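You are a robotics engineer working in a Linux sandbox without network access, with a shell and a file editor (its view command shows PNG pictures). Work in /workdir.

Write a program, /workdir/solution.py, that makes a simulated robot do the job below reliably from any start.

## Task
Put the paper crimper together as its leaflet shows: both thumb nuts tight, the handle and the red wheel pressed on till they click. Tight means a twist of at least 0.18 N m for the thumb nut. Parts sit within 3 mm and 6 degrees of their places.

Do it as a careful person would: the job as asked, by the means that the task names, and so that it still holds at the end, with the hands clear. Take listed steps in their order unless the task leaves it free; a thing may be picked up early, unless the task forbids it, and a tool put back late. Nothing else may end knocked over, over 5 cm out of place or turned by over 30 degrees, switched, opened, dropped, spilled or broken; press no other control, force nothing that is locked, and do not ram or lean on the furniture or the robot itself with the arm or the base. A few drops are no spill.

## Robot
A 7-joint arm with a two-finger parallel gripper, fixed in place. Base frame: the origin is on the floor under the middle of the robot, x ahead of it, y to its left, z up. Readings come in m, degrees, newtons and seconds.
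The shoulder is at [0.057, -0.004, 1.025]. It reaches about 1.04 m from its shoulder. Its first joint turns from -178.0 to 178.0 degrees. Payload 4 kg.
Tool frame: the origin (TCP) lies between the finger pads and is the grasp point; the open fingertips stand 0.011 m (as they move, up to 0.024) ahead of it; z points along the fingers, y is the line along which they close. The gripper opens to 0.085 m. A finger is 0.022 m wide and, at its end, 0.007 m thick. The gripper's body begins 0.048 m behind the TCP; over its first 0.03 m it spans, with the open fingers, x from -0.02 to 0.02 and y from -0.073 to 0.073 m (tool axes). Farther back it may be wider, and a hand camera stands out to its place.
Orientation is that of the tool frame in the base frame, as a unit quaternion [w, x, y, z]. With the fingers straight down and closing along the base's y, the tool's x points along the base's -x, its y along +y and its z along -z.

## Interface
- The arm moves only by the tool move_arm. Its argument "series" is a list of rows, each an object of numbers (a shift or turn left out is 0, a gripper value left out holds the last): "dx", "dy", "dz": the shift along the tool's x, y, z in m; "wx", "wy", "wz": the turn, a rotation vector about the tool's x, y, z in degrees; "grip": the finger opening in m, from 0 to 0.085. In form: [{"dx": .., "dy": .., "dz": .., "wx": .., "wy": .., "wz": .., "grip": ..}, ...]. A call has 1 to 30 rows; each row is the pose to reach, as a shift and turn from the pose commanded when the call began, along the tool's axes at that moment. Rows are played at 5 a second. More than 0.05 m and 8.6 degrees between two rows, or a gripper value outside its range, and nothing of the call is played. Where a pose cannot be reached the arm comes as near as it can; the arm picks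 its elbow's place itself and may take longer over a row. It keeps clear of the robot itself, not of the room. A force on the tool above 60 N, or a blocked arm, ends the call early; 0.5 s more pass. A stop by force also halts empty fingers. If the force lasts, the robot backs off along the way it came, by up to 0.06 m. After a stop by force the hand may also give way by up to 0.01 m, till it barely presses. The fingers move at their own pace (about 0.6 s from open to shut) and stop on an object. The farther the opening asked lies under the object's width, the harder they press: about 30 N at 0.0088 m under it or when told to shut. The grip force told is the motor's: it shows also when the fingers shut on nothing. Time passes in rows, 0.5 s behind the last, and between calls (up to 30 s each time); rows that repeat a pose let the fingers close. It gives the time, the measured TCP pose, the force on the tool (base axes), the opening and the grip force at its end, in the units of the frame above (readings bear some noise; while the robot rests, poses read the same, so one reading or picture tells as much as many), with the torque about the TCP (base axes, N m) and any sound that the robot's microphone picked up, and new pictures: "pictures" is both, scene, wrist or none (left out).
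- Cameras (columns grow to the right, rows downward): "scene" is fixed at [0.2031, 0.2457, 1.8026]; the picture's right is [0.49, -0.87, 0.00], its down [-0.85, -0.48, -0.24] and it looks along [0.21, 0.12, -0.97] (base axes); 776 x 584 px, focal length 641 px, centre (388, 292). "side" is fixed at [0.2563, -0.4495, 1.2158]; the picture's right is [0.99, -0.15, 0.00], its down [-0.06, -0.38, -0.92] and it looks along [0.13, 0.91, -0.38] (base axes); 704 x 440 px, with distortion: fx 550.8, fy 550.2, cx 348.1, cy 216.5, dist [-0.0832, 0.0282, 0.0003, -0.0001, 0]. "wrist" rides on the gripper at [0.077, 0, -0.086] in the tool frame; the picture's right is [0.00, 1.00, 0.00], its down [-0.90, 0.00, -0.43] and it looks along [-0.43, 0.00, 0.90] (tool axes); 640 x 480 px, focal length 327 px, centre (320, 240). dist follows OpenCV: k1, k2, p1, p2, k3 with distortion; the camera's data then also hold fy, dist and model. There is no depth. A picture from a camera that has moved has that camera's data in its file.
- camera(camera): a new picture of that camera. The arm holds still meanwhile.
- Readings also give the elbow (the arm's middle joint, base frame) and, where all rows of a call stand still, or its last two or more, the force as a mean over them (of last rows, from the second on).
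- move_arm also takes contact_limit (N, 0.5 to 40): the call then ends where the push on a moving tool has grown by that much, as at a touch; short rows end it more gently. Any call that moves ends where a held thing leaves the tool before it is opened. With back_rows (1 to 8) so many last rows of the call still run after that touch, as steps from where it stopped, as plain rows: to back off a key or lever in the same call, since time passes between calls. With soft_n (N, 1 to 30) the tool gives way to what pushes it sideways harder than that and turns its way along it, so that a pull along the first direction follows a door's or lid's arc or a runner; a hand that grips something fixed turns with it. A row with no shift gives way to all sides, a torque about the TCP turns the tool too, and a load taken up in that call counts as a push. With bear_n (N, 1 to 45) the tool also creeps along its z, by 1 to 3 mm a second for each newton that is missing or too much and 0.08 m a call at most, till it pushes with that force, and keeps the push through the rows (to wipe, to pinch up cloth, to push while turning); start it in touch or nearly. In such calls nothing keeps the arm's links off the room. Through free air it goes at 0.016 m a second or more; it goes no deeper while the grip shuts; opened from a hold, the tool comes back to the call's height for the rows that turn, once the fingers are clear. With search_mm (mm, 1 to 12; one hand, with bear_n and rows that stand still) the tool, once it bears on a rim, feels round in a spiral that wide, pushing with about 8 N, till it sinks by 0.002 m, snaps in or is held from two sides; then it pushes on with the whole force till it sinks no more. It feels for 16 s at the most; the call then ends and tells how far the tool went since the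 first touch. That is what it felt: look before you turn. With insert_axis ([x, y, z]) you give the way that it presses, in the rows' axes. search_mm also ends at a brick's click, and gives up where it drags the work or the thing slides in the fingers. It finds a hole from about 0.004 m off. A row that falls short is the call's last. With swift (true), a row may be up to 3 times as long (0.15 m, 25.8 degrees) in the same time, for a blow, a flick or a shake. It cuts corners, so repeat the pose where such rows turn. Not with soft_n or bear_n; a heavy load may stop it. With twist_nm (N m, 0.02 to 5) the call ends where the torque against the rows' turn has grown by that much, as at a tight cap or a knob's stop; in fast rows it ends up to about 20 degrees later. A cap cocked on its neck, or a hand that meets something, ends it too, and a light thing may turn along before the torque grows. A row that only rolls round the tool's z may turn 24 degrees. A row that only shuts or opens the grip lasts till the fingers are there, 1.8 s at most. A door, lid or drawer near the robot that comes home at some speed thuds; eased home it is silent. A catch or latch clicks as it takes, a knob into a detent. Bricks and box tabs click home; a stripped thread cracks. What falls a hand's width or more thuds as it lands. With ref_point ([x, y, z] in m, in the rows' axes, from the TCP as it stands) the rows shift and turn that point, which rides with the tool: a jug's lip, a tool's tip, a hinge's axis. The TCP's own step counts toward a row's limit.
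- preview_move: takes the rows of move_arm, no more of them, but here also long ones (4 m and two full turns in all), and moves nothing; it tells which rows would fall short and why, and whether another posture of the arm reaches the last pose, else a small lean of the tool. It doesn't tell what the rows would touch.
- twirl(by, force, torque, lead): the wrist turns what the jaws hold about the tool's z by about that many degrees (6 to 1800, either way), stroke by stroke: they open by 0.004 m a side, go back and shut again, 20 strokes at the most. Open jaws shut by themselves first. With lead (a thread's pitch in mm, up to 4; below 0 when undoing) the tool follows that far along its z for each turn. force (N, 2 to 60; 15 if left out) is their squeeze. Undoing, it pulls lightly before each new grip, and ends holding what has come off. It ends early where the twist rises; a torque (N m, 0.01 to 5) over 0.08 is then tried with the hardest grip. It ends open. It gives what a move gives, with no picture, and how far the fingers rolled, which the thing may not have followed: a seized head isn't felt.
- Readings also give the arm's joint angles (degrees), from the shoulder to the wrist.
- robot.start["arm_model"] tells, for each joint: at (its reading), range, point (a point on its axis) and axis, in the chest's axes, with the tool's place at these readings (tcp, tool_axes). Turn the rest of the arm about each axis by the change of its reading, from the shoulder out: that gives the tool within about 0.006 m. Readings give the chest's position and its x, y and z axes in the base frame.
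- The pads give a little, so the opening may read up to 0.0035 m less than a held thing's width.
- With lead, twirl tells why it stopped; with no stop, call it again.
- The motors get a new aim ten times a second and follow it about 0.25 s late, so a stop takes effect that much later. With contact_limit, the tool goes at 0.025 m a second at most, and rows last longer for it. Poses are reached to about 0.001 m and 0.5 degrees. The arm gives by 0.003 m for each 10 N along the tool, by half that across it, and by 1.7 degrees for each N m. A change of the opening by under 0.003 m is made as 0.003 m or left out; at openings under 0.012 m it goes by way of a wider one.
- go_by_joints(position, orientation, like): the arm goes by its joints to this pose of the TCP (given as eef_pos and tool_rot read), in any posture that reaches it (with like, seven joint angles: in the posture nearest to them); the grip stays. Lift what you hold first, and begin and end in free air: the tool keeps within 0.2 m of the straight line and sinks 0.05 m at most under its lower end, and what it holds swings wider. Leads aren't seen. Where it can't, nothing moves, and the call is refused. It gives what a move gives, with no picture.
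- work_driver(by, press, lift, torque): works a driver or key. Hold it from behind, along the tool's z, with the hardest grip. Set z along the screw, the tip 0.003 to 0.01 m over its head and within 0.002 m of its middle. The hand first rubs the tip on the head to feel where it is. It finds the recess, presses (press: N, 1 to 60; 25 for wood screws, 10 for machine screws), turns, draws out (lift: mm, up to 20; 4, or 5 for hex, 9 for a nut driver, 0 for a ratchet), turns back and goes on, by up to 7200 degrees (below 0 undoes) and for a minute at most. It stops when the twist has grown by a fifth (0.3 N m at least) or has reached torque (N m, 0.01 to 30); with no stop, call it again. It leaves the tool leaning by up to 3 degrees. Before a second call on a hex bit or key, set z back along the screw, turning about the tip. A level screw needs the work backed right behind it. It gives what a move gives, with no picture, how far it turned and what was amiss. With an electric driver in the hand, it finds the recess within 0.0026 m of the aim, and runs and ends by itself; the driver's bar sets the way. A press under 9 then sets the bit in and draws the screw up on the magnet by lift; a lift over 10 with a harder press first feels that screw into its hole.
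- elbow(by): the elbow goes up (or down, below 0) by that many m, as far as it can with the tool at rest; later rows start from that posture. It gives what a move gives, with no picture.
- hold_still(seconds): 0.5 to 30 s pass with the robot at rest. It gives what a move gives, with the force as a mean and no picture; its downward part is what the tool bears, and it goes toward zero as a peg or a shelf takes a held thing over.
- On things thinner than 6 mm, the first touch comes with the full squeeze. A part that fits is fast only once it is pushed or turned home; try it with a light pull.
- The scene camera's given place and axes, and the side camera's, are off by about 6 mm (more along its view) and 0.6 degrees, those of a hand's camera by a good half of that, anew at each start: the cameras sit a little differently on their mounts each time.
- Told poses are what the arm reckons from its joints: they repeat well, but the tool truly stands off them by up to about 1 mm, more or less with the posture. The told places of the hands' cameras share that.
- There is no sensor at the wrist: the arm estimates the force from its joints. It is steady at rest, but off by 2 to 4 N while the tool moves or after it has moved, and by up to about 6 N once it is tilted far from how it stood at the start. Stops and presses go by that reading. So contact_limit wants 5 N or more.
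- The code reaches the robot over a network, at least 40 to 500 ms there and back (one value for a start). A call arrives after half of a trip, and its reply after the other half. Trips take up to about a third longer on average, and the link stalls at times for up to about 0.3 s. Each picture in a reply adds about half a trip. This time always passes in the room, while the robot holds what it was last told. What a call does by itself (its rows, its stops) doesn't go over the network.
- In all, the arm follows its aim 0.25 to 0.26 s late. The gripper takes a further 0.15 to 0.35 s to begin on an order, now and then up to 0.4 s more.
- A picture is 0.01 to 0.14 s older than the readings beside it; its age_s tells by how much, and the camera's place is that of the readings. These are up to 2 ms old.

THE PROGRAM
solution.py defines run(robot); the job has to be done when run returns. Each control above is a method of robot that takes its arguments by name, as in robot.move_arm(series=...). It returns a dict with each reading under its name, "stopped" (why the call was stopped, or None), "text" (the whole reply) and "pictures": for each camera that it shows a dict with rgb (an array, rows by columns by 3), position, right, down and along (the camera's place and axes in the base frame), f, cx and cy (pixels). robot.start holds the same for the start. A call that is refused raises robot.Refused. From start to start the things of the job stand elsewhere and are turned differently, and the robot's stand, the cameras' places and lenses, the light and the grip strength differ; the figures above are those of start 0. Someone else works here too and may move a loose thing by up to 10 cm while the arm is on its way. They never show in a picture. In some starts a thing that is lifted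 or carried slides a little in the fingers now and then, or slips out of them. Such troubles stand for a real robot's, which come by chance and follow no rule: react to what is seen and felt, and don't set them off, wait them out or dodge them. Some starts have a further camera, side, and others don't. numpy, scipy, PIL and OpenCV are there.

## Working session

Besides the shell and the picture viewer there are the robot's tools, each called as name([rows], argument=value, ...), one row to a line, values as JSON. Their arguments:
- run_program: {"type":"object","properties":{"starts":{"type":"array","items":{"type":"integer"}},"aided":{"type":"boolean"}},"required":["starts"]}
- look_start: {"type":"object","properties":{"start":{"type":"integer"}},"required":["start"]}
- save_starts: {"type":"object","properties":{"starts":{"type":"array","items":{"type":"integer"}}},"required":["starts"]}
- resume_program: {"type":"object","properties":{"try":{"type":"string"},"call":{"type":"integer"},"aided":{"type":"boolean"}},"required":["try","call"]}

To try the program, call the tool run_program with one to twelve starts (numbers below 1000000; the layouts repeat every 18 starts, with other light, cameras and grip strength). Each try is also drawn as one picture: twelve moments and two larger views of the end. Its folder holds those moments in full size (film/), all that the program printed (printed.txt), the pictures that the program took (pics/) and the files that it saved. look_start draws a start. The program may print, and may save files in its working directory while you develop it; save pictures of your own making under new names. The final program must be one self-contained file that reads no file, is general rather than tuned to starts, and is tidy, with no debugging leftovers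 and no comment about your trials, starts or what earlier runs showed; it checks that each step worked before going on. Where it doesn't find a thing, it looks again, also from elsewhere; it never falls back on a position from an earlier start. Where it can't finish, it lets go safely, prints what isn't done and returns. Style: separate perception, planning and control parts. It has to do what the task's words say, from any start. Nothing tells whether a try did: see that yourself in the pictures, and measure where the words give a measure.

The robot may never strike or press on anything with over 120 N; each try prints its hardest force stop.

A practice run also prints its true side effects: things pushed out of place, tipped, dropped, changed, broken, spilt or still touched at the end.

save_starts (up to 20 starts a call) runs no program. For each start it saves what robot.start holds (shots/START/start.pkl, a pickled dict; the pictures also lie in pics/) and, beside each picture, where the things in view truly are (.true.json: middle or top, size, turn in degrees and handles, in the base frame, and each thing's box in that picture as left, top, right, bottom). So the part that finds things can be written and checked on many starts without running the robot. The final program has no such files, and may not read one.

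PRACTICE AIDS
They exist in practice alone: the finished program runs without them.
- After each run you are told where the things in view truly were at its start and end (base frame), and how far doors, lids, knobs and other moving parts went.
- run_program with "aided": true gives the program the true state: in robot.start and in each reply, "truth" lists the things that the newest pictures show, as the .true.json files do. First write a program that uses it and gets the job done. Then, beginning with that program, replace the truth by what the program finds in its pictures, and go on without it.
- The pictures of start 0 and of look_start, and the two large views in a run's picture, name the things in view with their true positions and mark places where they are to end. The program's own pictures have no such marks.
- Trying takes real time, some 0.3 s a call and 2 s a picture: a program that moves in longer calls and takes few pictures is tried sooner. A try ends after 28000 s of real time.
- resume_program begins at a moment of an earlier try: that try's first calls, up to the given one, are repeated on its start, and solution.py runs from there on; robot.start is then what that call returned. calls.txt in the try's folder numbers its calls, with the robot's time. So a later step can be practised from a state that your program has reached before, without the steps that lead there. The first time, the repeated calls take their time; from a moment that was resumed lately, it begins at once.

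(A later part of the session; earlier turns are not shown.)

```bash
cd /workdir; cat p/3_perception.py | sed -n 400,701p
```

```text
    for tilts in TILTS:
        attitudes = [tilt @ turn(Z, y) @ rest for tilt in tilts for rest in kind.rests for y in yaws or kind.yaws(rest, 12)]
        for view, other in (views, views[::-1]):
            tried = [best_shift(kind, Pose(place - R @ kind.shape.centre, R), view, shifts, others) for R in attitudes]
            along = np.arange(-0.025, 0.025, MM)[:, None] * unit(place - view.camera.p)
            tried = [(score + again, pose) for score, start in sorted(tried, key=lambda t: -t[0])[:20]
                     for again, pose in [best_shift(kind, start, other, along, others)]]
            best = outdo(best, [pose for _, pose in sorted(tried, key=lambda t: -t[0])[:4]], views, floor, others)
        if best.quality > 0.8:
            break
    reached = 0.3
    while kind.long and reached + 0.03 < best.quality < 0.85:
        reached, tilts = best.quality, [LEVEL] + [turn(out, 8) for out, _ in ring(X, Y, 6)]
        starts = [kind.turned(best.pose, tilt @ best.pose.R).shifted(up * Z) for tilt in tilts for up in (-0.01, 0, 0.01)]
        best = outdo(best, starts, views, floor, others)
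    return best


def overlap(a, b, margin=1.5 * MM):
    """Whether two things would fill the same space."""
    if np.linalg.norm(a.centre - b.centre) > a.kind.shape.radius + b.kind.shape.radius:
        return False
    small, large = sorted((a, b), key=lambda thing: thing.kind.shape.radius)
    points = (large.pose.inv() @ small.pose) @ small.kind.shape.skin(4 * MM)
    return np.mean(large.kind.shape.distance(points) < margin) > 0.25


def find_frame(view, middle, radius, seated):
    """The frame with its seated parts, known by its teal base and turned so that its red stripe is where the view
    shows it."""
    for frame in find(assembly(len(seated)), view, middle, radius, on_bench, count=2, least=0.3):
        for flip in (LEVEL, turn(Z, 180)):
            pose = frame.pose @ Pose(R=flip)
            stripe = pose @ (np.array([(x, y, 12) for x in range(-24, 25, 6) for y in (-70, -66)]) * MM)
            if sample(view.layer("red"), view.project(stripe)).mean() > 0.35:
                return pose
    return None


def frame_near(near, view, seated):
    """The pose, within a hand's breadth of another, at which a view shows the frame with its seated parts best."""
    kind, shifts = assembly(len(seated)), grid(0.105 * X, 0.105 * Y, 2.5 * MM)
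    tried = [best_shift(kind, Pose(near.p, turn(Z, near.yaw + yaw)), view, shifts) for yaw in range(-30, 31, 3)]
    return max(tried, key=lambda t: t[0])[1]


def mount_by_pads(views):
    """The camera's place on the hand, by where views show the open pads."""
    fitted = []
    for view in views:
        axes = view.camera.R.T
        shifts = np.vstack([grid(0.012 * axes[0], 0.012 * axes[1], 0.6 * MM) + k * 3 * MM * axes[2] for k in range(-4, 5)])
        _, start = best_shift(OPEN_PADS, view.tool, view, shifts)
        pads = fit(OPEN_PADS.shape, start, [view], stiffness((5, 5, 5), (0.1, 0.1, 0.1)))
        fitted.append((rate(OPEN_PADS, pads, view), pads.inv() @ view.camera))
    return max(fitted, key=lambda f: f[0])[1]


def calibrate(frame, mount, slack, views, others):
    """Fits the frame's pose and the camera's place on the hand together, to the frame's edges in views from
    several sides and to the open pads in them. Gives both, and how well the views bear them out."""
    belief = block_diag(stiffness((30, 30, 0.3), (0.1, 0.1, 10)), stiffness((5, 5, 5), (0.6, 0.6, 0.6)) / slack ** 2)
    frame_prior, mount_prior = Pose(np.r_[frame.p[:2], BENCH], turn(Z, frame.yaw)), mount
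    for reach in (9, 7, 5, 4, 3, 3, 2, 2):
        groups = []
        for view in views:
            view.camera = view.tool @ mount
            for kind, pose in ((FRAME, frame), (OPEN_PADS, view.tool)):
                outline = Outline(kind.shape, pose, view, others)
                if not outline.scant:
                    jacobian = np.c_[outline.jacobian(view, frame.p) * (kind is FRAME),
                                     -outline.jacobian(view, view.camera.p) @ block_diag(view.tool.R, view.tool.R)]
                    groups.append((jacobian, *outline.match(view, reach if kind is FRAME else min(reach, 3))))
        step = robust_step(groups, belief, np.r_[frame.offset_from(frame_prior), mount.offset_from(mount_prior)], reach)
        frame, mount = frame.nudged(step[:6]), mount.nudged(step[6:])
    return frame, mount, np.median([rate(FRAME, frame, view, others) for view in views])


def measure_frame(near, mount, views, seated):
    """The frame's pose, the camera's place on the hand and their quality, from views of the frame near a pose.
    A camera's place that has been measured before is kept."""
    mount, slack = (mount_by_pads(views), 1) if mount is CAMERA_MOUNT else (mount, 0.01)
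    for view in views:
        view.camera = view.tool @ mount
    starts = [frame_near(near, view, seated) for view in views[:3]] + [near]
    fits = [calibrate(start, mount, slack, views, [Thing(seat.kind, start @ seat.pose) for seat in seated]) for start in starts]
    frame, mount, quality = max(fits, key=lambda fitted: fitted[2])
    for view in views:
        view.camera = view.tool @ mount
    return frame, mount, quality


class Load:
    """A part in the fingers, with its pose in the tool frame. The wrist camera follows how it slides from there."""

    def __init__(self, thing, grasp, width, view, others):
        self.kind, self.grasp, self.width = thing.kind, grasp, width
        pose, grip = view.tool.inv() @ thing.pose, grasp.grip
        closing = pose.R @ grip.closing
        R = swing(closing, Y * np.sign(closing[1])) @ pose.R
        squared = Pose((pose @ grip.centre) * (1, 0, 1) - R @ grip.centre, R)
        self.pose, _ = self.measure(view, squared, (1, 0.15, 0.2), (0.3, 0.7, 0.3), others)
        self.image, self.quality = self.measure(view, self.pose, (2, 0.3, 2), (0.7, 3, 0.7), others)
        self.taken = self.image.inv() @ self.pose

    def measure(self, view, start, shift_mm, turn_degrees, others):
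        """The pose, in the tool frame, that fits a view best near a start, and how well it does."""
        start = view.tool @ start
        belief = stiffness(shift_mm, turn_degrees, view.tool.R, start.R @ self.grasp.grip.centre)
        pose = fit(self.kind.shape, start, [view], belief, others, (6, 4, 3, 2, 2))
        return view.tool.inv() @ self.kind.nearest_twin(pose, start), rate(self.kind, pose, view, others)

    def slides(self, view, others):
        """The likeliest poses that it may have slid and swung to between the pads."""
        shifts = (grid(0.016 * X, 0.012 * Z, 0.7 * MM) + 0.004 * Z) @ view.tool.R.T
        pivot = Pose(self.image @ self.grasp.grip.centre)
        swung = [view.tool @ pivot @ Pose(R=turn(Y, angle)) @ pivot.inv() @ self.image for angle in range(-44, 45, 4)]
        tried = sorted((best_shift(self.kind, pose, view, shifts, others) for pose in swung), key=lambda t: -t[0])
        return [view.tool.inv() @ pose for _, pose in tried[:4]]

    def track(self, view, others):
        """Follows it in a view, if another pose suits that clearly better; tells whether it was seen well."""
        still = rate(self.kind, view.tool @ self.image, view, others)
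        starts = [self.image] + (self.slides(view, others) if still < 0.75 * self.quality else [])
        image, quality = max((self.measure(view, start, (2, 0.3, 2), (0.7, 4, 0.7), others) for start in starts),
                             key=lambda fitted: fitted[1] - 10 * self.kind.misfit(fitted[0], self.image))
        slid = quality > max(still + 0.15 + 10 * self.kind.misfit(image, self.image), 0.8 * self.quality)
        log("load", self.kind.name, (self.pose @ self.grasp.grip.centre - self.grasp.hand.inv() @ self.grasp.grip.centre) * 1e3, "SLID" if slid else "slide", (image @ self.grasp.grip.centre - self.image @ self.grasp.grip.centre) * 1e3, np.degrees(image.offset_from(self.image)[3:]), "q", np.array([self.quality, still, quality]))
        if slid:
            self.image, self.pose = image, image @ self.taken
        return slid or still > 0.5 * self.quality


class Scene:
    """What is known to be where, the tool poses at which parts have been gripped, and the sightings that came to
    nothing."""

    def __init__(self):
        self.frame, self.anchor, self.trays, self.loose, self.seated = None, None, [], [], []
        self.gripped, self.doubted = [], []

    def mounted(self):
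        return [Thing(seat.kind, self.frame.pose @ seat.pose) for seat in self.seated]

    def things(self, but=None):
        return [thing for thing in [self.frame] + self.trays + self.loose + self.mounted() if thing is not but]

    def leaflet(self):
        return Thing(LEAFLET, self.frame.pose @ LEAFLET_STAND)

    def tray_spots(self):
        """Where to look for the trays: where they have been seen, or else beside the frame."""
        seen = [tray.pose.p for tray in self.trays if tray.quality > 0.4]
        return seen if len(seen) == len(TRAYS) else self.frame.pose @ TRAY_SPOTS

    def to_mount(self, kind):
        return sum(seat.kind is kind and seat not in self.seated for seat in SEATS)

    def missing(self, kind, least=0):
        return self.to_mount(kind) > sum(thing.kind is kind and thing.quality >= least for thing in self.loose)

    def floors(self, kind, place):
        """The heights that a thing of a kind may rest on at a place, the likeliest first."""
        if (np.abs(self.frame.pose.inv() @ place)[:2] < FRAME.shape.solids[0].half[:2]).all():
            return [BENCH + FRAME.shape.solids[0].corners[:, 2].max(), BENCH]
        for tray in self.trays:
            inset = (tray.kind.shape.solids[0].half - np.abs(tray.pose.inv() @ place))[:2].min()
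            if inset > -8 * MM:
                return [BENCH + TRAY_RIM] * (kind is BRIDGE) + [BENCH + TRAY_FLOOR] + [BENCH] * int(inset < 8 * MM)
        return [BENCH] + [BENCH + TRAY_FLOOR] * (len(self.trays) < len(TRAYS))

    def fits_in(self, thing):
        """Whether a thing has room beside the frame, what is mounted on it, and the leaflet."""
        return not any(overlap(thing, other, MM if other.kind is thing.kind else -MM)
                       for other in [self.frame, self.leaflet()] + self.mounted())

    def is_new(self, thing):
        return self.fits_in(thing) and not any(overlap(thing, other) for other in self.loose if other.kind is thing.kind)

    def search(self, kind, view, middle, radius, count, rests):
        fixed = [self.frame, self.leaflet()] + self.mounted()
        return list(filter(self.fits_in, find(kind, view, middle, radius, partial(self.floors, kind), fixed, count, rests)))

    def note(self, thing):
        """Enters a loose thing in place of those that it overlaps; of each kind only the best seen are kept."""
        kept = sorted([other for other in self.loose if not overlap(thing, other)] + [thing], key=lambda t: -t.quality)
        self.loose = []
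        for other in kept:
            if self.missing(other.kind):
                self.loose.append(other)

    def restock(self, sights):
        """Finds the trays and the loose parts anew, in views of spots: first one of each tray, then others for what
        is still missing. The trays face as the frame does. Of two things in one place, a long one is the likelier.
        A part that lies in an unusual way is kept where a view still shows it."""
        pairs = [[(tray, merit(tray, view, [self.frame])) for kind, (view, spot) in zip(kinds, sights)
                  for tray in find(kind, view, spot, 0.14, on_bench, [self.frame], least=0.25)]
                 for kinds in itertools.permutations(TRAYS)]
        self.trays = [Thing(tray.kind, standing(tray.kind.nearest_twin(tray.pose, self.frame.pose)), tray.quality)
                      for tray, _ in max(pairs, key=lambda pair: sum(score for _, score in pair))]
        earlier, self.loose = self.loose, []
        for index, (view, spot) in enumerate(sights):
            for kind in filter(self.to_mount if index < len(TRAYS) else self.missing, PARTS):
                for thing in self.search(kind, view, spot, 0.25, self.to_mount(kind), range(kind.usual)):
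                    if all(thing.quality + 0.25 * kind.long > other.quality + 0.25 * other.kind.long
                           for other in self.loose if overlap(thing, other)):
                        self.note(thing)
        for thing in earlier:
            if self.is_new(thing) and max(rate(thing.kind, thing.pose, view, self.things()) for view, _ in sights) > 0.7:
                self.note(thing)

    def confirm(self, thing, view):
        """A loose thing as a close view shows it, or None when it isn't there. One view hardly tells the ends of a
        short round part apart, so one that lies on its side is taken to face as it did."""
        self.loose.remove(thing)
        kind, others = thing.kind, self.things()
        found = list(filter(self.is_new, self.search(kind, view, thing.centre, 0.03, 2, range(len(kind.rests)))))
        seen = min(found, key=lambda t: np.linalg.norm(t.centre - thing.centre) - 0.05 * t.quality, default=None)
        if thing.views:
            askew = fit_askew(kind, thing.pose, thing.views + [view], others)
            flat = rate_all(kind, seen.pose, askew.views, others) if seen else 0
            if rate(kind, askew.pose, view, others) > 0.4 and askew.quality > flat + 0.05:
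                seen = askew
        else:
            pose = fit(kind.shape, thing.pose, [view], LYING, others, (8, 5, 3, 2))
            unmoved = Thing(kind, pose, rate(kind, pose, view, others))
            least, lead = (0.75, 0.15) if thing.steady or kind.long else (0.6, -0.12)
            if unmoved.quality > max(least, seen.quality + lead if seen else 0):
                seen = unmoved
        (self.loose if seen else self.doubted).append(seen or thing)
        return seen

    def strays(self, kind, views, middle):
        """Where two views suggest a lost part round a place, with its yaw: first where they show one lying flat, then
        the patches of its colour that no known part accounts for."""
        found = [credit(thing, views, self.things()) for view in views
                 for thing in filter(self.is_new, self.search(kind, view, middle, 0.22, 4, range(len(kind.rests))))]
        flat = [(thing.centre, thing.pose.yaw) for thing in sorted(found, key=lambda t: -t.quality) if thing.quality > 0.42]
        alike = [thing for thing in self.loose + self.mounted() if thing.kind.colour == kind.colour]
        return flat[:2] + [(place, yaw) for place, yaw in patches(kind, views, middle, 0.18)
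                           if (self.leaflet().pose.inv() @ place)[1] < 0.03
                           and all(t.kind.shape.distance(t.pose.inv() @ place[None])[0] > 5 * MM for t in alike)][:3]

    def identify(self, kind, views, place, yaw):
        """Enters the thing of a kind that two close views show at a place: as lying flat, unless they clearly
        show it askew. It counts for less where a thing has come to nothing before."""
        others, best = self.things(), Thing(kind, Pose(), 0.0)
        for view, rest in itertools.product(views, range(len(kind.rests))):
            for thing in filter(self.is_new, self.search(kind, view, place, 0.03, 2, [rest])):
                thing.pose = fit(kind.shape, thing.pose, views, LYING, others)
                best = max(best, credit(thing, views, others), key=lambda t: t.quality)
        log("flat", best.centre * 1e3, best.pose.yaw, best.pose.R[2], best.quality)
        if best.quality < 0.8:
            askew = credit(find_askew(kind, views, place, yaw, min(self.floors(kind, place)), others), views, others)
            log("askew", askew.centre * 1e3, askew.pose.yaw, askew.pose.R[2], askew.quality)
            if askew.quality > best.quality + 0.08 and self.is_new(askew):
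                best = askew
        if best.quality > 0.5:
            best.quality *= 0.85 ** sum(overlap(best, other) for other in self.doubted)
            self.note(best)

    def place_frame(self, pose):
        self.anchor = standing(pose)
        self.frame = Thing(FRAME, self.anchor)

    def track_frame(self, view, others=()):
        """Fits the frame anew to a close view; tells how well the view bears it out."""
        others = self.mounted() + list(others)
        belief = stiffness((1, 1, 0.5), (0.1, 0.1, 0.25))
        _, shifted = best_shift(FRAME, self.anchor, view, grid(*(0.006 * view.camera.R.T[:2]), 0.7 * MM), others)
        poses = [fit(FRAME.shape, start, [view], belief, others, (5, 3, 2, 2), self.anchor) for start in (self.frame.pose, shifted)]
        near, far = (Thing(FRAME, pose, rate(FRAME, pose, view, others)) for pose in poses)
        self.frame = far if far.quality > near.quality + 0.1 else near
        return self.frame.quality

    def aim(self):
        """The frame's pose to aim by: its latest fit, evened out with the survey's unless it has clearly moved."""
        step = self.frame.pose.offset_from(self.anchor)
        moved = np.linalg.norm(step[:3]) > 2 * MM and self.frame.quality > 0
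        return self.frame.pose if moved else self.anchor.nudged(0.4 * step)

    def at_seat(self, seat, views):
        """The part that views show at a seat or on its way into it."""
        kind, frame, others = seat.kind, self.frame.pose, self.things()
        shifts = -np.arange(0, seat.travel + 2 * MM, 0.7 * MM)[:, None] * (frame.R @ seat.way)
        starts = [frame @ seat.pose] + [best_shift(kind, frame @ seat.pose @ Pose(R=R), view, shifts, others)[1]
                                        for view in views for R in [LEVEL] + [turn(Z, 180)] * (kind is FLUTED)]
        belief = stiffness((0.7, 0.7, 2), (1.5, 1.5, 1.5), frame.R @ swing(Z, -seat.way))
        poses = [fit(kind.shape, start, views, belief, others) for start in starts]
        things = [Thing(kind, pose, rate_all(kind, pose, views, others), views) for pose in poses]
        return max(things, key=lambda thing: thing.quality + 0.1 * (thing is things[0]))

    def is_home(self, seat, thing):
        home = Thing(seat.kind, self.frame.pose @ seat.pose)
        return (thing.kind is seat.kind and np.linalg.norm(thing.centre - home.centre) < 2.7 * MM
                and seat.kind.nearest_twin(thing.pose, home.pose).distance(home.pose)[1] < 5)

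    def in_guide(self, seat, thing):
        """Whether a part stands on its way into its seat, where the frame already guides it."""
        place, way = self.frame.pose @ seat.pose, self.frame.pose.R @ seat.way
        back = np.clip((place @ seat.kind.shape.centre - thing.centre) @ way, 0, seat.travel - 2 * MM)
        return seat.kind.misfit(thing.pose, place.shifted(-back * way)) < 4 * MM
```

```bash
cd /workdir; python3 dev/final.py; sed -n 1,470p solution.py
```

```text
2045 lines; longest 132
unused global _
"""Assembles the paper crimper as its leaflet shows.

The program has six parts: geometry, the kit (the parts' forms and places), perception (finding things in pictures
and fitting their edges), planning (grasps and paths), control (the arm's moves) and the job that ties them together.
Lengths are in m and angles in degrees, but for the parts' drawings, which are in mm.
"""
import copy
import itertools
import re
from functools import lru_cache, partial

import cv2
import numpy as np
from scipy import ndimage
from scipy.linalg import block_diag
from scipy.spatial.transform import Rotation

# ======================================================================================================================
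# Geometry
# ======================================================================================================================

MM = 1e-3
X, Y, Z = np.eye(3)


def unit(v):
    v = np.asarray(v, float)
    return v / np.maximum(np.linalg.norm(v, axis=-1, keepdims=True), 1e-12)


def turn(axis, degrees):
    return Rotation.from_rotvec(unit(axis) * np.radians(degrees)).as_matrix()


def angle_between(a, b):
    return float(np.degrees(np.arccos(np.clip(unit(a) @ unit(b), -1, 1))))


def swing(a, b):
    """The least rotation that lays direction a onto direction b."""
    axis = np.cross(a, b)
    return turn(axis if np.linalg.norm(axis) > 1e-9 else np.cross(a, (1, 2, 3.3)), angle_between(a, b))


def ramp(value, low, high):
    return np.clip((value - low) / (high - low), 0, 1)


class Pose:
    """A rigid placement: position p and rotation matrix R."""

    def __init__(self, p=(0, 0, 0), R=None):
        self.p = np.array(p, float)
        self.R = np.eye(3) if R is None else np.array(R, float)

    def __matmul__(self, other):
        if isinstance(other, Pose):
            return Pose(self.p + self.R @ other.p, self.R @ other.R)
        return np.asarray(other, float) @ self.R.T + self.p

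    def inv(self):
        return Pose(-self.R.T @ self.p, self.R.T)

    def shifted(self, by):
        return Pose(self.p + by, self.R)

    def nudged(self, step):
        """Shifted by step[:3] and turned about its own origin by the rotation vector step[3:]."""
        return Pose(self.p + step[:3], Rotation.from_rotvec(step[3:]).as_matrix() @ self.R)

    def offset_from(self, other):
        """The step that nudges the other pose onto this one."""
        return np.r_[self.p - other.p, Rotation.from_matrix(self.R @ other.R.T).as_rotvec()]

    def distance(self, other):
        """How far it is from the other pose, in m and in degrees."""
        step = self.offset_from(other)
        return float(np.linalg.norm(step[:3])), float(np.degrees(np.linalg.norm(step[3:])))

    @property
    def yaw(self):
        return float(np.degrees(np.arctan2(self.R[1, 0], self.R[0, 0])))


def spread(half, spacing):
    count = max(1, int(2 * half / spacing + 0.1))
    return (np.arange(count) + 0.5) / count * 2 * half - half


def ring(a, b, count):
    """Outward directions and tangents round a circle in the plane of a and b."""
    return [(a * np.cos(t) + b * np.sin(t), b * np.cos(t) - a * np.sin(t))
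            for t in (np.arange(count) + 0.5) * 2 * np.pi / count]


class Solid:
    """A box, or with an axis a cylinder, that lies along its part's axes. It is drawn in mm."""

    def __init__(self, x, y, z, axis=None, bevel=0.0, drawn=True):
        span = np.sort(np.array([x, y, z], float), axis=1) * MM
        self.centre, self.half = span.mean(1), (span[:, 1] - span[:, 0]) / 2
        self.axis, self.bevel, self.drawn = axis, bevel * MM, drawn
        self.across = None if axis is None else [(axis + 1) % 3, (axis + 2) % 3]
        if axis is None:
            corners = np.array(list(itertools.product((-1, 1), repeat=3)))
        else:
            corners = np.array([out + end * np.eye(3)[axis] for out, _ in ring(*np.eye(3)[self.across], 24)
                                for end in (-1, 1)])
        self.corners = self.centre + corners * self.half

    def shifted(self, by):
        moved = copy.copy(self)
        moved.centre, moved.corners = self.centre + by, self.corners + by
        return moved

    def distance(self, points):
        """Signed distances of points from the surface, below zero inside."""
        q = points - self.centre
        if self.axis is None:
            q = np.abs(q) - self.half
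        else:
            q = np.stack([np.abs(q[:, self.axis]) - self.half[self.axis],
                          np.linalg.norm(q[:, self.across], axis=1) - self.half[self.across[0]]], 1)

    def hides(self, eye, points):
        """Which of the sight lines from the eye to the points pass through the solid."""
        o, d = eye - self.centre, points - eye
        d = np.where(np.abs(d) < 1e-12, 1e-12, d)
        half = np.maximum(self.half - 0.3 * MM - 0.45 * self.bevel, 1e-5)
        a, b = (-half - o) / d, (half - o) / d
        enter, leave = np.minimum(a, b).max(1), np.maximum(a, b).min(1)
        if self.axis is not None:
            o, d, radius = o[self.across], d[:, self.across], half[self.across[0]]
            dd, do = (d ** 2).sum(1), d @ o
            root = np.sqrt(np.maximum(do ** 2 - dd * (o @ o - radius ** 2), 0))
            enter, leave = np.maximum(enter, (-do - root) / dd), np.minimum(leave, (-do + root) / dd)
        return (enter < leave) & (enter < 1) & (leave > 0)

    def skin(self, spacing):
        """Points all over the surface."""
        counts = np.ceil(2 * self.half / spacing).astype(int) + 1
        grid = np.stack(np.meshgrid(*[np.linspace(-1, 1, n) for n in counts]), -1).reshape(-1, 3)
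        grid = grid[np.abs(grid).max(1) == 1]
        if self.axis is not None:
            flat = grid[:, self.across]
            grid[:, self.across] = unit(flat) * np.abs(flat).max(1, keepdims=True)
        return self.centre + grid * self.half

    def edges(self, spacing):
        """Rows of: point inside the bevel, tangent, the two faces' normals, bevel radius, side of a cylinder."""
        rows, bevel = [], self.bevel
        for k in range(3) if self.axis is None else [self.axis]:
            along, a, b = np.roll(np.eye(3), -k, axis=0)
            steps = spread(self.half[k] - bevel, spacing)
            if self.axis is None:
                for na, nb in ((a, b), (a, -b), (-a, b), (-a, -b)):
                    core = self.centre + (na + nb) * (self.half - bevel)
                    rows += [np.r_[core + t * along, along, na, nb, bevel, 0] for t in steps]
                continue
            radius = self.half @ a
            rows += [np.r_[self.centre + t * along, along, a, b, radius, side] for t in steps for side in (-1, 1)]
            for out, tangent in ring(a, b, max(12, int(2 * np.pi * radius / spacing))):
                for end in (along, -along):
                    core = self.centre + end * (self.half[k] - bevel) + out * (radius - bevel)
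                    rows.append(np.r_[core, tangent, end, out, bevel, 0])
        return np.array(rows)


def rod(axis, span, diameter, at=(0, 0), **options):
    """A cylinder along an axis; at gives its place along the other two axes, in their order."""
    spans = [(c - diameter / 2, c + diameter / 2) for c in at]
    spans.insert(axis, span)
    return Solid(*spans, axis=axis, **options)


def hole(centre, normal, diameter):
    """The rim of a hole in a face, as edge rows."""
    return [np.r_[(np.array(centre) + out * diameter / 2) * MM, tangent, normal, normal, 0, 0]
            for out, tangent in ring(np.roll(normal, 1), np.roll(normal, 2), 20)]


def line(start, end, normal, spacing=2.0):
    """A line on a face, as edge rows."""
    start, end = np.array(start) * MM, np.array(end) * MM
    tangent = unit(end - start)
    return [np.r_[(start + end) / 2 + t * tangent, tangent, normal, normal, 0, 0]
            for t in spread(np.linalg.norm(end - start) / 2, spacing * MM)]


class Shape:
    """A thing's form: its solids and the edges that a camera can see on it."""

    def __init__(self, solids, marks=(), spacing=2.0):
        self.solids, self.marks = solids, marks
        self.corners = np.vstack([solid.corners for solid in solids])
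        self.centre = (self.corners.min(0) + self.corners.max(0)) / 2
        self.radius = np.linalg.norm(self.corners - self.centre, axis=1).max()
        rows = [np.array(marks).reshape(-1, 14)]
        for solid in (s for s in solids if s.drawn):
            edges = solid.edges(spacing * MM)
            a, b = edges[:, 6:9], edges[:, 9:12]
            corner = edges[:, :3] + (a + b) * edges[:, 12:13]
            joined = np.zeros(len(edges), bool)
            for other, probe in itertools.product(solids, (a - b, b - a)):
                if other is not solid:
                    joined |= other.distance(corner + 0.4 * MM * probe) < 0
            rows.append(edges[~joined | (edges[:, 13] != 0)])
        self.edges = np.vstack(rows)

    def outline(self, eye):
        """The edge points that face the eye, their outward directions, and which of them are silhouette."""
        e = self.edges
        core, tangent, a, b, radius, side = e[:, :3], e[:, 3:6], e[:, 6:9], e[:, 9:12], e[:, 12:13], e[:, 13]
        sight = unit(eye - core)
        facing_a, facing_b = (a * sight).sum(1), (b * sight).sum(1)
        out = np.cross(tangent, sight)
        crosswise = np.linalg.norm(out, axis=1) > 0.2
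        out = unit(out) * np.where(side != 0, side, np.where((out * (a + b)).sum(1) < 0, -1, 1))[:, None]
        silhouette = (side != 0) | ((facing_a > 0) != (facing_b > 0))
        points = core + radius * np.where(silhouette[:, None], out, unit(a + b))
        keep = crosswise & (silhouette | (np.minimum(facing_a, facing_b) > 0.15))
        keep[keep] = ~self.hides(eye, points[keep])
        return points[keep], tangent[keep], out[keep], silhouette[keep]

    def hides(self, eye, points):
        hidden = np.zeros(len(points), bool)
        for solid in self.solids:
            hidden |= solid.hides(eye, points)
        return hidden

    def distance(self, points):
        return np.min([solid.distance(points) for solid in self.solids], axis=0)

    @lru_cache(maxsize=None)
    def skin(self, spacing):
        return np.vstack([solid.skin(spacing) for solid in self.solids])


# ======================================================================================================================
# The kit and the hand
# ======================================================================================================================
# The frame's x runs along the rollers toward the wheel, its y away from the red stripe, its z up from the bench.

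BENCH = 0.74
TRAY_FLOOR = 4 * MM
TRAY_RIM = 12 * MM
THREAD_PITCH_MM = 1.0
SIDES = (1, -1)
CORNERS = list(itertools.product(SIDES, SIDES))
LEVEL = np.eye(3)


class Grip:
    """A way to hold a part: the line of closing, the point between the pads, the width there, and how far past
    that point the fingertips may reach, best first. Measures are in mm."""

    def __init__(self, closing, centre, width, bites, cost=0.0):
        self.closing, self.centre, self.width = closing, np.array(centre) * MM, width * MM
        self.bites, self.cost = np.array(bites) * MM, cost


class Kind:
    """A sort of thing. rests are the ways in which it can lie, the usual ones first; flips are the axes about which
    half a turn leaves it the same, axis is the one that it is round about, lookalike is a move that leaves all but
    its details in place, and bulk is the shape that the hand keeps clear of."""

    def __init__(self, name, colour, shape, rests=(LEVEL,), usual=1, flips=(), axis=None, lookalike=None, grips=(),
                 bulk=None):
        self.name, self.colour, self.shape, self.rests, self.usual = name, colour, shape, rests, usual
        self.axis, self.lookalike, self.grips, self.bulk = axis, lookalike, grips, bulk or shape
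        self.flips = [LEVEL] + [turn(flip, 180) for flip in flips]
        self.long = shape.radius > 0.05

    def twins(self, step=15):
        """The rotations that leave it the same."""
        rolls = [LEVEL] if self.axis is None else [turn(self.axis, a) for a in range(0, 360, step)]
        return [flip @ roll for flip in self.flips for roll in rolls]

    def turned(self, pose, R):
        """The pose with its middle kept and another rotation."""
        return Pose(pose @ self.shape.centre - R @ self.shape.centre, R)

    def nearest_twin(self, pose, like):
        """Of the poses that show the thing just as pose does, the one that is turned least from like."""
        twins = []
        for flip in self.flips:
            R = pose.R @ flip
            if self.axis is not None:
                R = swing(like.R @ self.axis, R @ self.axis) @ like.R
            twins.append(self.turned(pose, R))
        return min(twins, key=lambda twin: twin.distance(like)[1])

    def misfit(self, pose, like):
        """How far its farthest point lies from where it would be at another pose."""
        corners = self.shape.corners
        return float(np.linalg.norm(self.nearest_twin(pose, like) @ corners - like @ corners, axis=1).max())

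    def yaws(self, rest, step):
        """The turns about the vertical that differ from each other when it lies that way."""
        if self.axis is not None and abs(Z @ rest @ self.axis) > 0.99:
            return [0.0]
        lying, turned = Pose(R=rest), Pose(R=turn(Z, 180) @ rest)
        return np.arange(0, 180 if self.nearest_twin(turned, lying).distance(lying)[1] < 1 else 360, step)

    def resting(self, rest, yaw, place, floor):
        """Its pose when it lies on a floor with its middle over a place."""
        R = turn(Z, yaw) @ rest
        return Pose(np.r_[place[:2] - (R @ self.shape.centre)[:2], floor - (self.shape.corners @ R[2]).min()], R)


class Thing:
    """One thing of a kind, at a pose in the base frame. One that lies askew keeps the views that it was fitted to."""

    def __init__(self, kind, pose, quality=1.0, views=()):
        self.kind, self.pose, self.quality, self.views = kind, pose, quality, list(views)

    @property
    def centre(self):
        return self.pose @ self.kind.shape.centre

    @property
    def steady(self):
        """Whether it lies so that it can't roll."""
        return self.kind.axis is None or abs(self.pose.R[2] @ self.kind.axis) > 0.9

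    @property
    def foot(self):
        return (self.pose @ self.kind.shape.corners)[:, 2].min()


def frame_shape():
    solids = [Solid((-95, 95), (-74.4, 74.4), (2.2, 11.9), bevel=1.4)]
    solids += [Solid((s * 68, s * 79.8), (-8.5, 8.5), (11.9, 34.4), bevel=1.4) for s in SIDES]
    for s, t in CORNERS:
        solids += [Solid((s * 68, s * 79.8), (t * 8.5, t * 26.6), (11.9, 107), bevel=1.4),
                   rod(2, (11.9, 54), 11.8, (s * 50, t * 47)),
                   rod(2, (54, 65.6), 5.7, (s * 50, t * 47), bevel=1.5),
                   rod(2, (107, 128.8 if s == t else 114.2), 5.6, (s * 74, t * 18), bevel=1.5, drawn=s != t)]
    stripe = [(-30, -73.4, 11.9), (-30, -62.1, 11.9), (30, -62.1, 11.9), (30, -73.4, 11.9)]
    return Shape(solids, [row for a, b in zip(stripe, stripe[1:]) for row in line(a, b, Z)], spacing=3)


def tray_kind(name, length, width, fixtures=()):
    """A tray; the hand gives its rim 2 mm more room, since its pose is less sure than a part's."""
    def shape(margin):
        x, y, top, wall = length / 2 + margin, width / 2 + margin, TRAY_RIM / MM, 4 + 2 * margin
        solids = [Solid((-x + 1, x - 1), (-y + 1, y - 1), (0, TRAY_FLOOR / MM), drawn=False), *fixtures]
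        for s in SIDES:
            solids += [Solid((s * x, s * (x - wall)), (-y, y), (0, top), bevel=1.5),
                       Solid((-x, x), (s * y, s * (y - wall)), (0, top), bevel=1.5)]
        return Shape(solids, spacing=8)

    return Kind(name, "blue", shape(0), flips=[Z], bulk=shape(2))


def roller_shape(body, extra=()):
    return Shape([body, *[rod(0, (s * 60, s * 84.6), 15.8, bevel=0.5) for s in SIDES], *extra])


UPSIDE_DOWN, ON_SIDE, ON_END = turn(X, 180), turn(X, 90), turn(Y, 90)
CHOCKS = [Solid((x - 4, x + 4), (y - 2, y + 2), (4, 23), drawn=False) for x in (-56, 37) for y in (3, 46, 75, 117)]
RIBS = [Solid((s * 46, s * 54), (-102, -42), (4, 12), drawn=False) for s in SIDES]
ROLLER_GRIPS = [Grip(Y, (x, 0, 0), 35, (13, 10, 7), cost=abs(x) / 10) for x in (0, -22, 22)]

FRAME = Kind("frame", "teal", frame_shape())
TRAYS = [tray_kind("fittings tray", 280, 290), tray_kind("roller tray", 250, 270, CHOCKS + RIBS)]
FLUTED = Kind("fluted roller", "steel",
              roller_shape(rod(0, (-60.8, 60.8), 35.8, bevel=0.3),
                           [rod(0, (-62.9, 62.9), 31, bevel=1), rod(0, (84.6, 105.4), 9.4, bevel=2.5)]),
              axis=X, lookalike=Pose(R=turn(Z, 180)), grips=ROLLER_GRIPS)
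RUBBER = Kind("rubber roller", "red", roller_shape(rod(0, (-62.6, 62.6), 35.9, bevel=3.6)),
              flips=[Z], axis=X, grips=ROLLER_GRIPS)
TABLE = Kind("feed table", "white",
             Shape([Solid((-43, 43), (-23, 23), (0, 4.7))] + [Solid((s * 43, s * 57), (-23, 23), (0, 17.8)) for s in SIDES],
                   [row for s in SIDES for row in hole((s * 50, 0, 17.8), Z, 6.8) + hole((s * 50, 0, 0), -Z, 6.8)]),
             rests=(LEVEL, UPSIDE_DOWN, ON_SIDE), flips=[Z], lookalike=Pose(17.8 * MM * Z, UPSIDE_DOWN),
             grips=[Grip(X, (s * 50, t * 6, 11), 14, (4, 1, -2)) for s, t in CORNERS]
             + [Grip(Y, (s * x, 0, z), 46, (6, 3, 0), cost) for s in SIDES for x, z, cost in ((45, 9, 0.5), (49, 3, 1.5))])
BLOCK = Kind("bearing block", "gold",
             Shape([Solid((-6.8, 6.8), (-7.9, 7.9), (0, 20), bevel=0.5)]
                   + [Solid((s * 6.8, s * 9.8), (-12.9, 12.9), (0, 20), bevel=1) for s in SIDES],
                   [row for s, t in CORNERS for row in line((s * 6.8, -7, 10 + t * 10), (s * 6.8, 7, 10 + t * 10), t * Z, 1.5)],
                   spacing=1.5),
             rests=(LEVEL, ON_END, ON_SIDE), flips=[X, Y, Z],
             grips=[Grip(X, (0, 0, 10), 19.6, (4, 2, 0, -2)), Grip(Y, (0, 0, 10), 25.8, (6, 4, 2), cost=1),
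                    Grip(Z, (0, 0, 10), 20, (5, 3, 1), cost=1)])
BRIDGE = Kind("bridge plate", "teal",
              Shape([Solid((-82.9, 82.9), (-27, 27), (0, 7.9))] + [rod(2, (7.9, 16.5), 6, (s * 28, 0), bevel=1.5) for s in SIDES],
                    [row for s, t in CORNERS
                     for row in hole((s * 74, t * 18, 7.9), Z, 7.3) + hole((s * 74, t * 18, 0), -Z, 7.3)]),
              rests=(LEVEL, UPSIDE_DOWN), flips=[Z], lookalike=Pose(7.9 * MM * Z, UPSIDE_DOWN),
              grips=[Grip(Y, (x, 0, 4), 54, (8, 5, 3.3, 1.8), cost=abs(x) / 10) for x in (0, -18, 18, -36, 36, -60, 60)])
NUT = Kind("thumb nut", "black",
           Shape([rod(2, (4.9, 16), 25.4, bevel=0.3), rod(2, (0, 4.9), 15.4)],
                 hole((0, 0, 16), Z, 6.4) + hole((0, 0, 0), -Z, 6.4), spacing=1.5),
           rests=(LEVEL, UPSIDE_DOWN, ON_SIDE), axis=Z, grips=[Grip(X, (0, 0, 10.5), 26.3, (7, 5, 3, 0.5, -1.5))])
HANDLE = Kind("carrying handle", "black",
              Shape([Solid((-34.9, 34.9), (-7, 7), (24.2, 35.7), bevel=2.4)]
                    + [Solid((s * 21.1, s * 34.9), (-7, 7), (0, 24.2)) for s in SIDES]),
              rests=(LEVEL, ON_SIDE, UPSIDE_DOWN), usual=2, flips=[Z],
              grips=[Grip(X, (0, 0, 22), 70, (8, 4, 0, -3.5)), Grip(Y, (0, 0, 30), 14, (9, 6, 3), cost=0.3)])
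WHEEL = Kind("turning wheel", "red", Shape([rod(2, (8.5, 26), 46.3, bevel=3), rod(2, (0, 8.5), 20)], hole((0, 0, 0), -Z, 10)),
             rests=(LEVEL, UPSIDE_DOWN, ON_SIDE), axis=Z, grips=[Grip(X, (0, 0, 17.5), 47, (10, 7, 4))])

PARTS = [FLUTED, RUBBER, TABLE, BLOCK, BRIDGE, NUT, HANDLE, WHEEL]
LEAFLET = Kind("leaflet", "white", Shape([Solid((-290, 290), (0, 70), (0, 310), drawn=False)]))
LEAFLET_STAND = Pose((0, 0.115, 0), turn(X, -26))
TRAY_SPOTS = [(0.28, -0.04, 0), (-0.27, -0.04, 0)]


class Seat:
    """A part's place on the frame. It goes in along the way and is guided over the last mm of travel. Over the last
    snug mm it has to be screwed or pressed; it is let go so many mm short where the fingers can't follow it."""

    def __init__(self, name, kind, place, travel, way=-Z, attitude=LEVEL, snug=0.0, short=0.0):
        self.name, self.kind, self.pose = name, kind, Pose(np.array(place) * MM, attitude)
        self.way, self.travel, self.snug, self.short = way, travel * MM, snug * MM, short * MM


SEATS = [Seat("fluted roller", FLUTED, (0, 0, 42.3), 73),
         Seat("back feed table", TABLE, (0, 47, 54), 11.6),
         Seat("front feed table", TABLE, (0, -47, 54), 11.6),
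         Seat("lower left bearing block", BLOCK, (-73.9, 0, 50.2), 56.8, short=5),
         Seat("lower right bearing block", BLOCK, (73.9, 0, 50.2), 56.8, short=5),
         Seat("rubber roller", RUBBER, (0, 0, 78.2), 37),
         Seat("upper left bearing block", BLOCK, (-73.9, 0, 86.2), 20.8, short=5),
         Seat("upper right bearing block", BLOCK, (73.9, 0, 86.2), 20.8, short=5),
         Seat("bridge plate", BRIDGE, (0, 0, 107), 21.8),
         Seat("left thumb nut", NUT, (-74, -18, 115), 13.8, snug=6),
         Seat("right thumb nut", NUT, (74, 18, 115), 13.8, snug=6),
         Seat("carrying handle", HANDLE, (0, 0, 115), 8.5, snug=2.5),
         Seat("red wheel", WHEEL, (85, 0, 42.3), 20.4, way=-X, attitude=ON_END, snug=3)]


@lru_cache(maxsize=None)
def assembly(count):
    """The frame with so many of its upright parts on it, as one thing."""
    parts = [solid.shifted(seat.pose.p) for seat in SEATS[:count] for solid in seat.kind.shape.solids]
    return Kind(FRAME.name, FRAME.colour, Shape(FRAME.shape.solids + parts, FRAME.shape.marks, spacing=3))


FULL_OPENING = 0.085
CAMERA_MOUNT = Pose((0.0772, 0, -0.0861), turn(Y, -25.5) @ turn(Z, 90))


def fingertip(gap):
    """How far the fingertips stand ahead of the TCP at this opening."""
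    return (np.sqrt(57.1 ** 2 - (gap / MM / 2 - 5) ** 2) - 31.9) * MM


@lru_cache(maxsize=None)
def hand_shapes(gap_mm):
    """The pads, the rest of the fingers, and the hand's body with its camera, in the tool frame."""
    half, tip = gap_mm / 2, fingertip(gap_mm * MM) / MM
    pads, links = [], []
    for s in SIDES:
        pads.append(Solid((-11, 11), (s * half, s * (half + 7)), (tip - 38, tip), drawn=False))
        links += [Solid((-8, 8), (s * (half + 7), s * (half + 14)), (tip - 38, tip - 7), drawn=False),
                  Solid((-14, 14), (s * (half + 2), s * (half + 33)), (tip - 58, tip - 35), drawn=False),
                  Solid((-20, 20), (s * (half + 2), s * (half + 16)), (-60, tip - 40), drawn=False)]
    body = [Solid((-20, 20), (-73, 73), (-80, -48), drawn=False), rod(2, (-145, -66), 78, drawn=False),
            rod(2, (-330, -145), 94, drawn=False), Solid((55, 124), (-30, 30), (-130, -72), drawn=False)]
    return Shape(pads), Shape(links), Shape(body)


OPEN_PADS = Kind("open pads", "black",
                 Shape([Solid((-11.1, 11.1), (s * 43.2, s * 49.9), (-25.8, 12.2)) for s in SIDES],
                       [row for s in SIDES for row in line((11.1, s * 43, 8.7), (11.1, s * 50, 8.7), X, 0.6)], spacing=1.5))
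```

```bash
cd /workdir; awk 'length>120 {print FILENAME":"FNR": "$0}' p/*.py | grep -v -E ': +(for t in .*: )?(log|checkpoint)\('
```

```text
p/2_kit.py:137:              Shape([Solid((-43, 43), (-23, 23), (0, 4.7))] + [Solid((s * 43, s * 57), (-23, 23), (0, 17.8)) for s in SIDES],
p/2_kit.py:141:              + [Grip(Y, (s * x, 0, z), 46, (6, 3, 0), cost) for s in SIDES for x, z, cost in ((45, 9, 0.5), (49, 3, 1.5))])
p/2_kit.py:145:                    [row for s, t in CORNERS for row in line((s * 6.8, -7, 10 + t * 10), (s * 6.8, 7, 10 + t * 10), t * Z, 1.5)],
p/2_kit.py:151:               Shape([Solid((-82.9, 82.9), (-27, 27), (0, 7.9))] + [rod(2, (7.9, 16.5), 6, (s * 28, 0), bevel=1.5) for s in SIDES],
p/2_kit.py:155:               grips=[Grip(Y, (x, 0, 4), 54, (8, 5, 3.3, 1.8), cost=abs(x) / 10) for x in (0, -18, 18, -36, 36, -60, 60)])
p/2_kit.py:165: WHEEL = Kind("turning wheel", "red", Shape([rod(2, (8.5, 26), 46.3, bevel=3), rod(2, (0, 8.5), 20)], hole((0, 0, 0), -Z, 10)),
p/2_kit.py:231:                        [row for s in SIDES for row in line((11.1, s * 43, 8.7), (11.1, s * 50, 8.7), X, 0.6)], spacing=1.5))
p/3_perception.py:190:         groups = [(np.c_[o.jacobian(view, pose.p), o.outer], *o.match(view, reach)) for o, view in outlines if len(o) > 10]
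p/3_perception.py:214:     return Thing(thing.kind, thing.pose, rate_all(thing.kind, thing.pose, views, others) * ramp(shown, 0.1, 0.6), thing.views)
p/3_perception.py:249:     along, across = (np.arange(-n, n + 1)[:, None] * step * unit(v) for v in (a, b) for n in [int(np.linalg.norm(v) / step)])
p/3_perception.py:362:             scores = np.min([colour_share(kind, other, places, inside, cell) - colour_share(kind, other, places, around, cell)
p/3_perception.py:380: TILTS = [[LEVEL]] + [[turn(out, angle) for out, _ in ring(X, Y, count)] for angle, count in ((14, 6), (28, 8), (42, 10))]
p/3_perception.py:401:         attitudes = [tilt @ turn(Z, y) @ rest for tilt in tilts for rest in kind.rests for y in yaws or kind.yaws(rest, 12)]
p/3_perception.py:413:         starts = [kind.turned(best.pose, tilt @ best.pose.R).shifted(up * Z) for tilt in tilts for up in (-0.01, 0, 0.01)]
p/3_perception.py:451:         shifts = np.vstack([grid(0.012 * axes[0], 0.012 * axes[1], 0.6 * MM) + k * 3 * MM * axes[2] for k in range(-4, 5)])
p/3_perception.py:485:     fits = [calibrate(start, mount, slack, views, [Thing(seat.kind, start @ seat.pose) for seat in seated]) for start in starts]
p/3_perception.py:577:         return self.fits_in(thing) and not any(overlap(thing, other) for other in self.loose if other.kind is thing.kind)
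p/3_perception.py:581:         return list(filter(self.fits_in, find(kind, view, middle, radius, partial(self.floors, kind), fixed, count, rests)))
p/3_perception.py:608:             if self.is_new(thing) and max(rate(thing.kind, thing.pose, view, self.things()) for view, _ in sights) > 0.7:
p/3_perception.py:637:         flat = [(thing.centre, thing.pose.yaw) for thing in sorted(found, key=lambda t: -t.quality) if thing.quality > 0.42]
p/3_perception.py:670:         poses = [fit(FRAME.shape, start, [view], belief, others, (5, 3, 2, 2), self.anchor) for start in (self.frame.pose, shifted)]
p/4_planning.py:53:     return (2 * ramp(stretch(tool), 0.69, REACH) + ramp(q[3], 122, 141) + 2 * ramp(-q[5], -28, -10) + ramp(q[5], 100, WRIST_BEND)
p/4_planning.py:208:         self.kind, self.steady, self.back, self.upright, self.then = thing.kind, thing.steady, back, upright, then or self
p/4_planning.py:235:                     cost += self.obstacles.crowding(tool.shifted(back * self.back), opening) * (0.5 if back == 0 else 0.1)
p/4_planning.py:253:         pick_cost, pick, gap = source.best(hand, grip, (9 * MM, 5 * MM) if source.others.room is ROOM else (4 * MM, 2.5 * MM))
p/4_planning.py:299:         return [Station(Thing(kind, pose), obstacles, 0.04 * Z) for pose in spare_poses(scene, kind, obstacles, rests, spots)]
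p/4_planning.py:341:     for usable, good_enough in (([stop for stop in stops if stop.steady], 4.6 * REGRIP_COST), (stops, np.inf), (stops, 0)):
p/4_planning.py:375:     shifts = [aside * unit(above.R[:, 0] * (1, 1, 0)) + up * Z for aside in (0, 0.04, 0.08) for up in 0.03 * np.arange(1, 5)]
p/5_control.py:71:                 rows.append(dict(zip(("dx", "dy", "dz", "wx", "wy", "wz"), np.r_[step[:3], np.degrees(step[3:])].tolist())))
p/5_control.py:130:         while not self.fastened and (idle - self.force) @ way < force and (self.tool.p - start) @ way < depth and aimed < 0.04:
p/6_job.py:47:         return [self.look_at(target, distance, inward + angle) for angle in np.copysign(1, self.arm.roll) * np.array(angles)]
p/6_job.py:109:         moved = [t for t in scene.loose if t.kind is kind and all(kind.misfit(t.pose, pose) > 8 * MM for pose in before)]
p/6_job.py:169:             pose = fit(kind.shape, pose, [above, arm.look()], stiffness((5, 5, 1.5), (tilt, tilt, 5)), others, (3, 2, 2))
```

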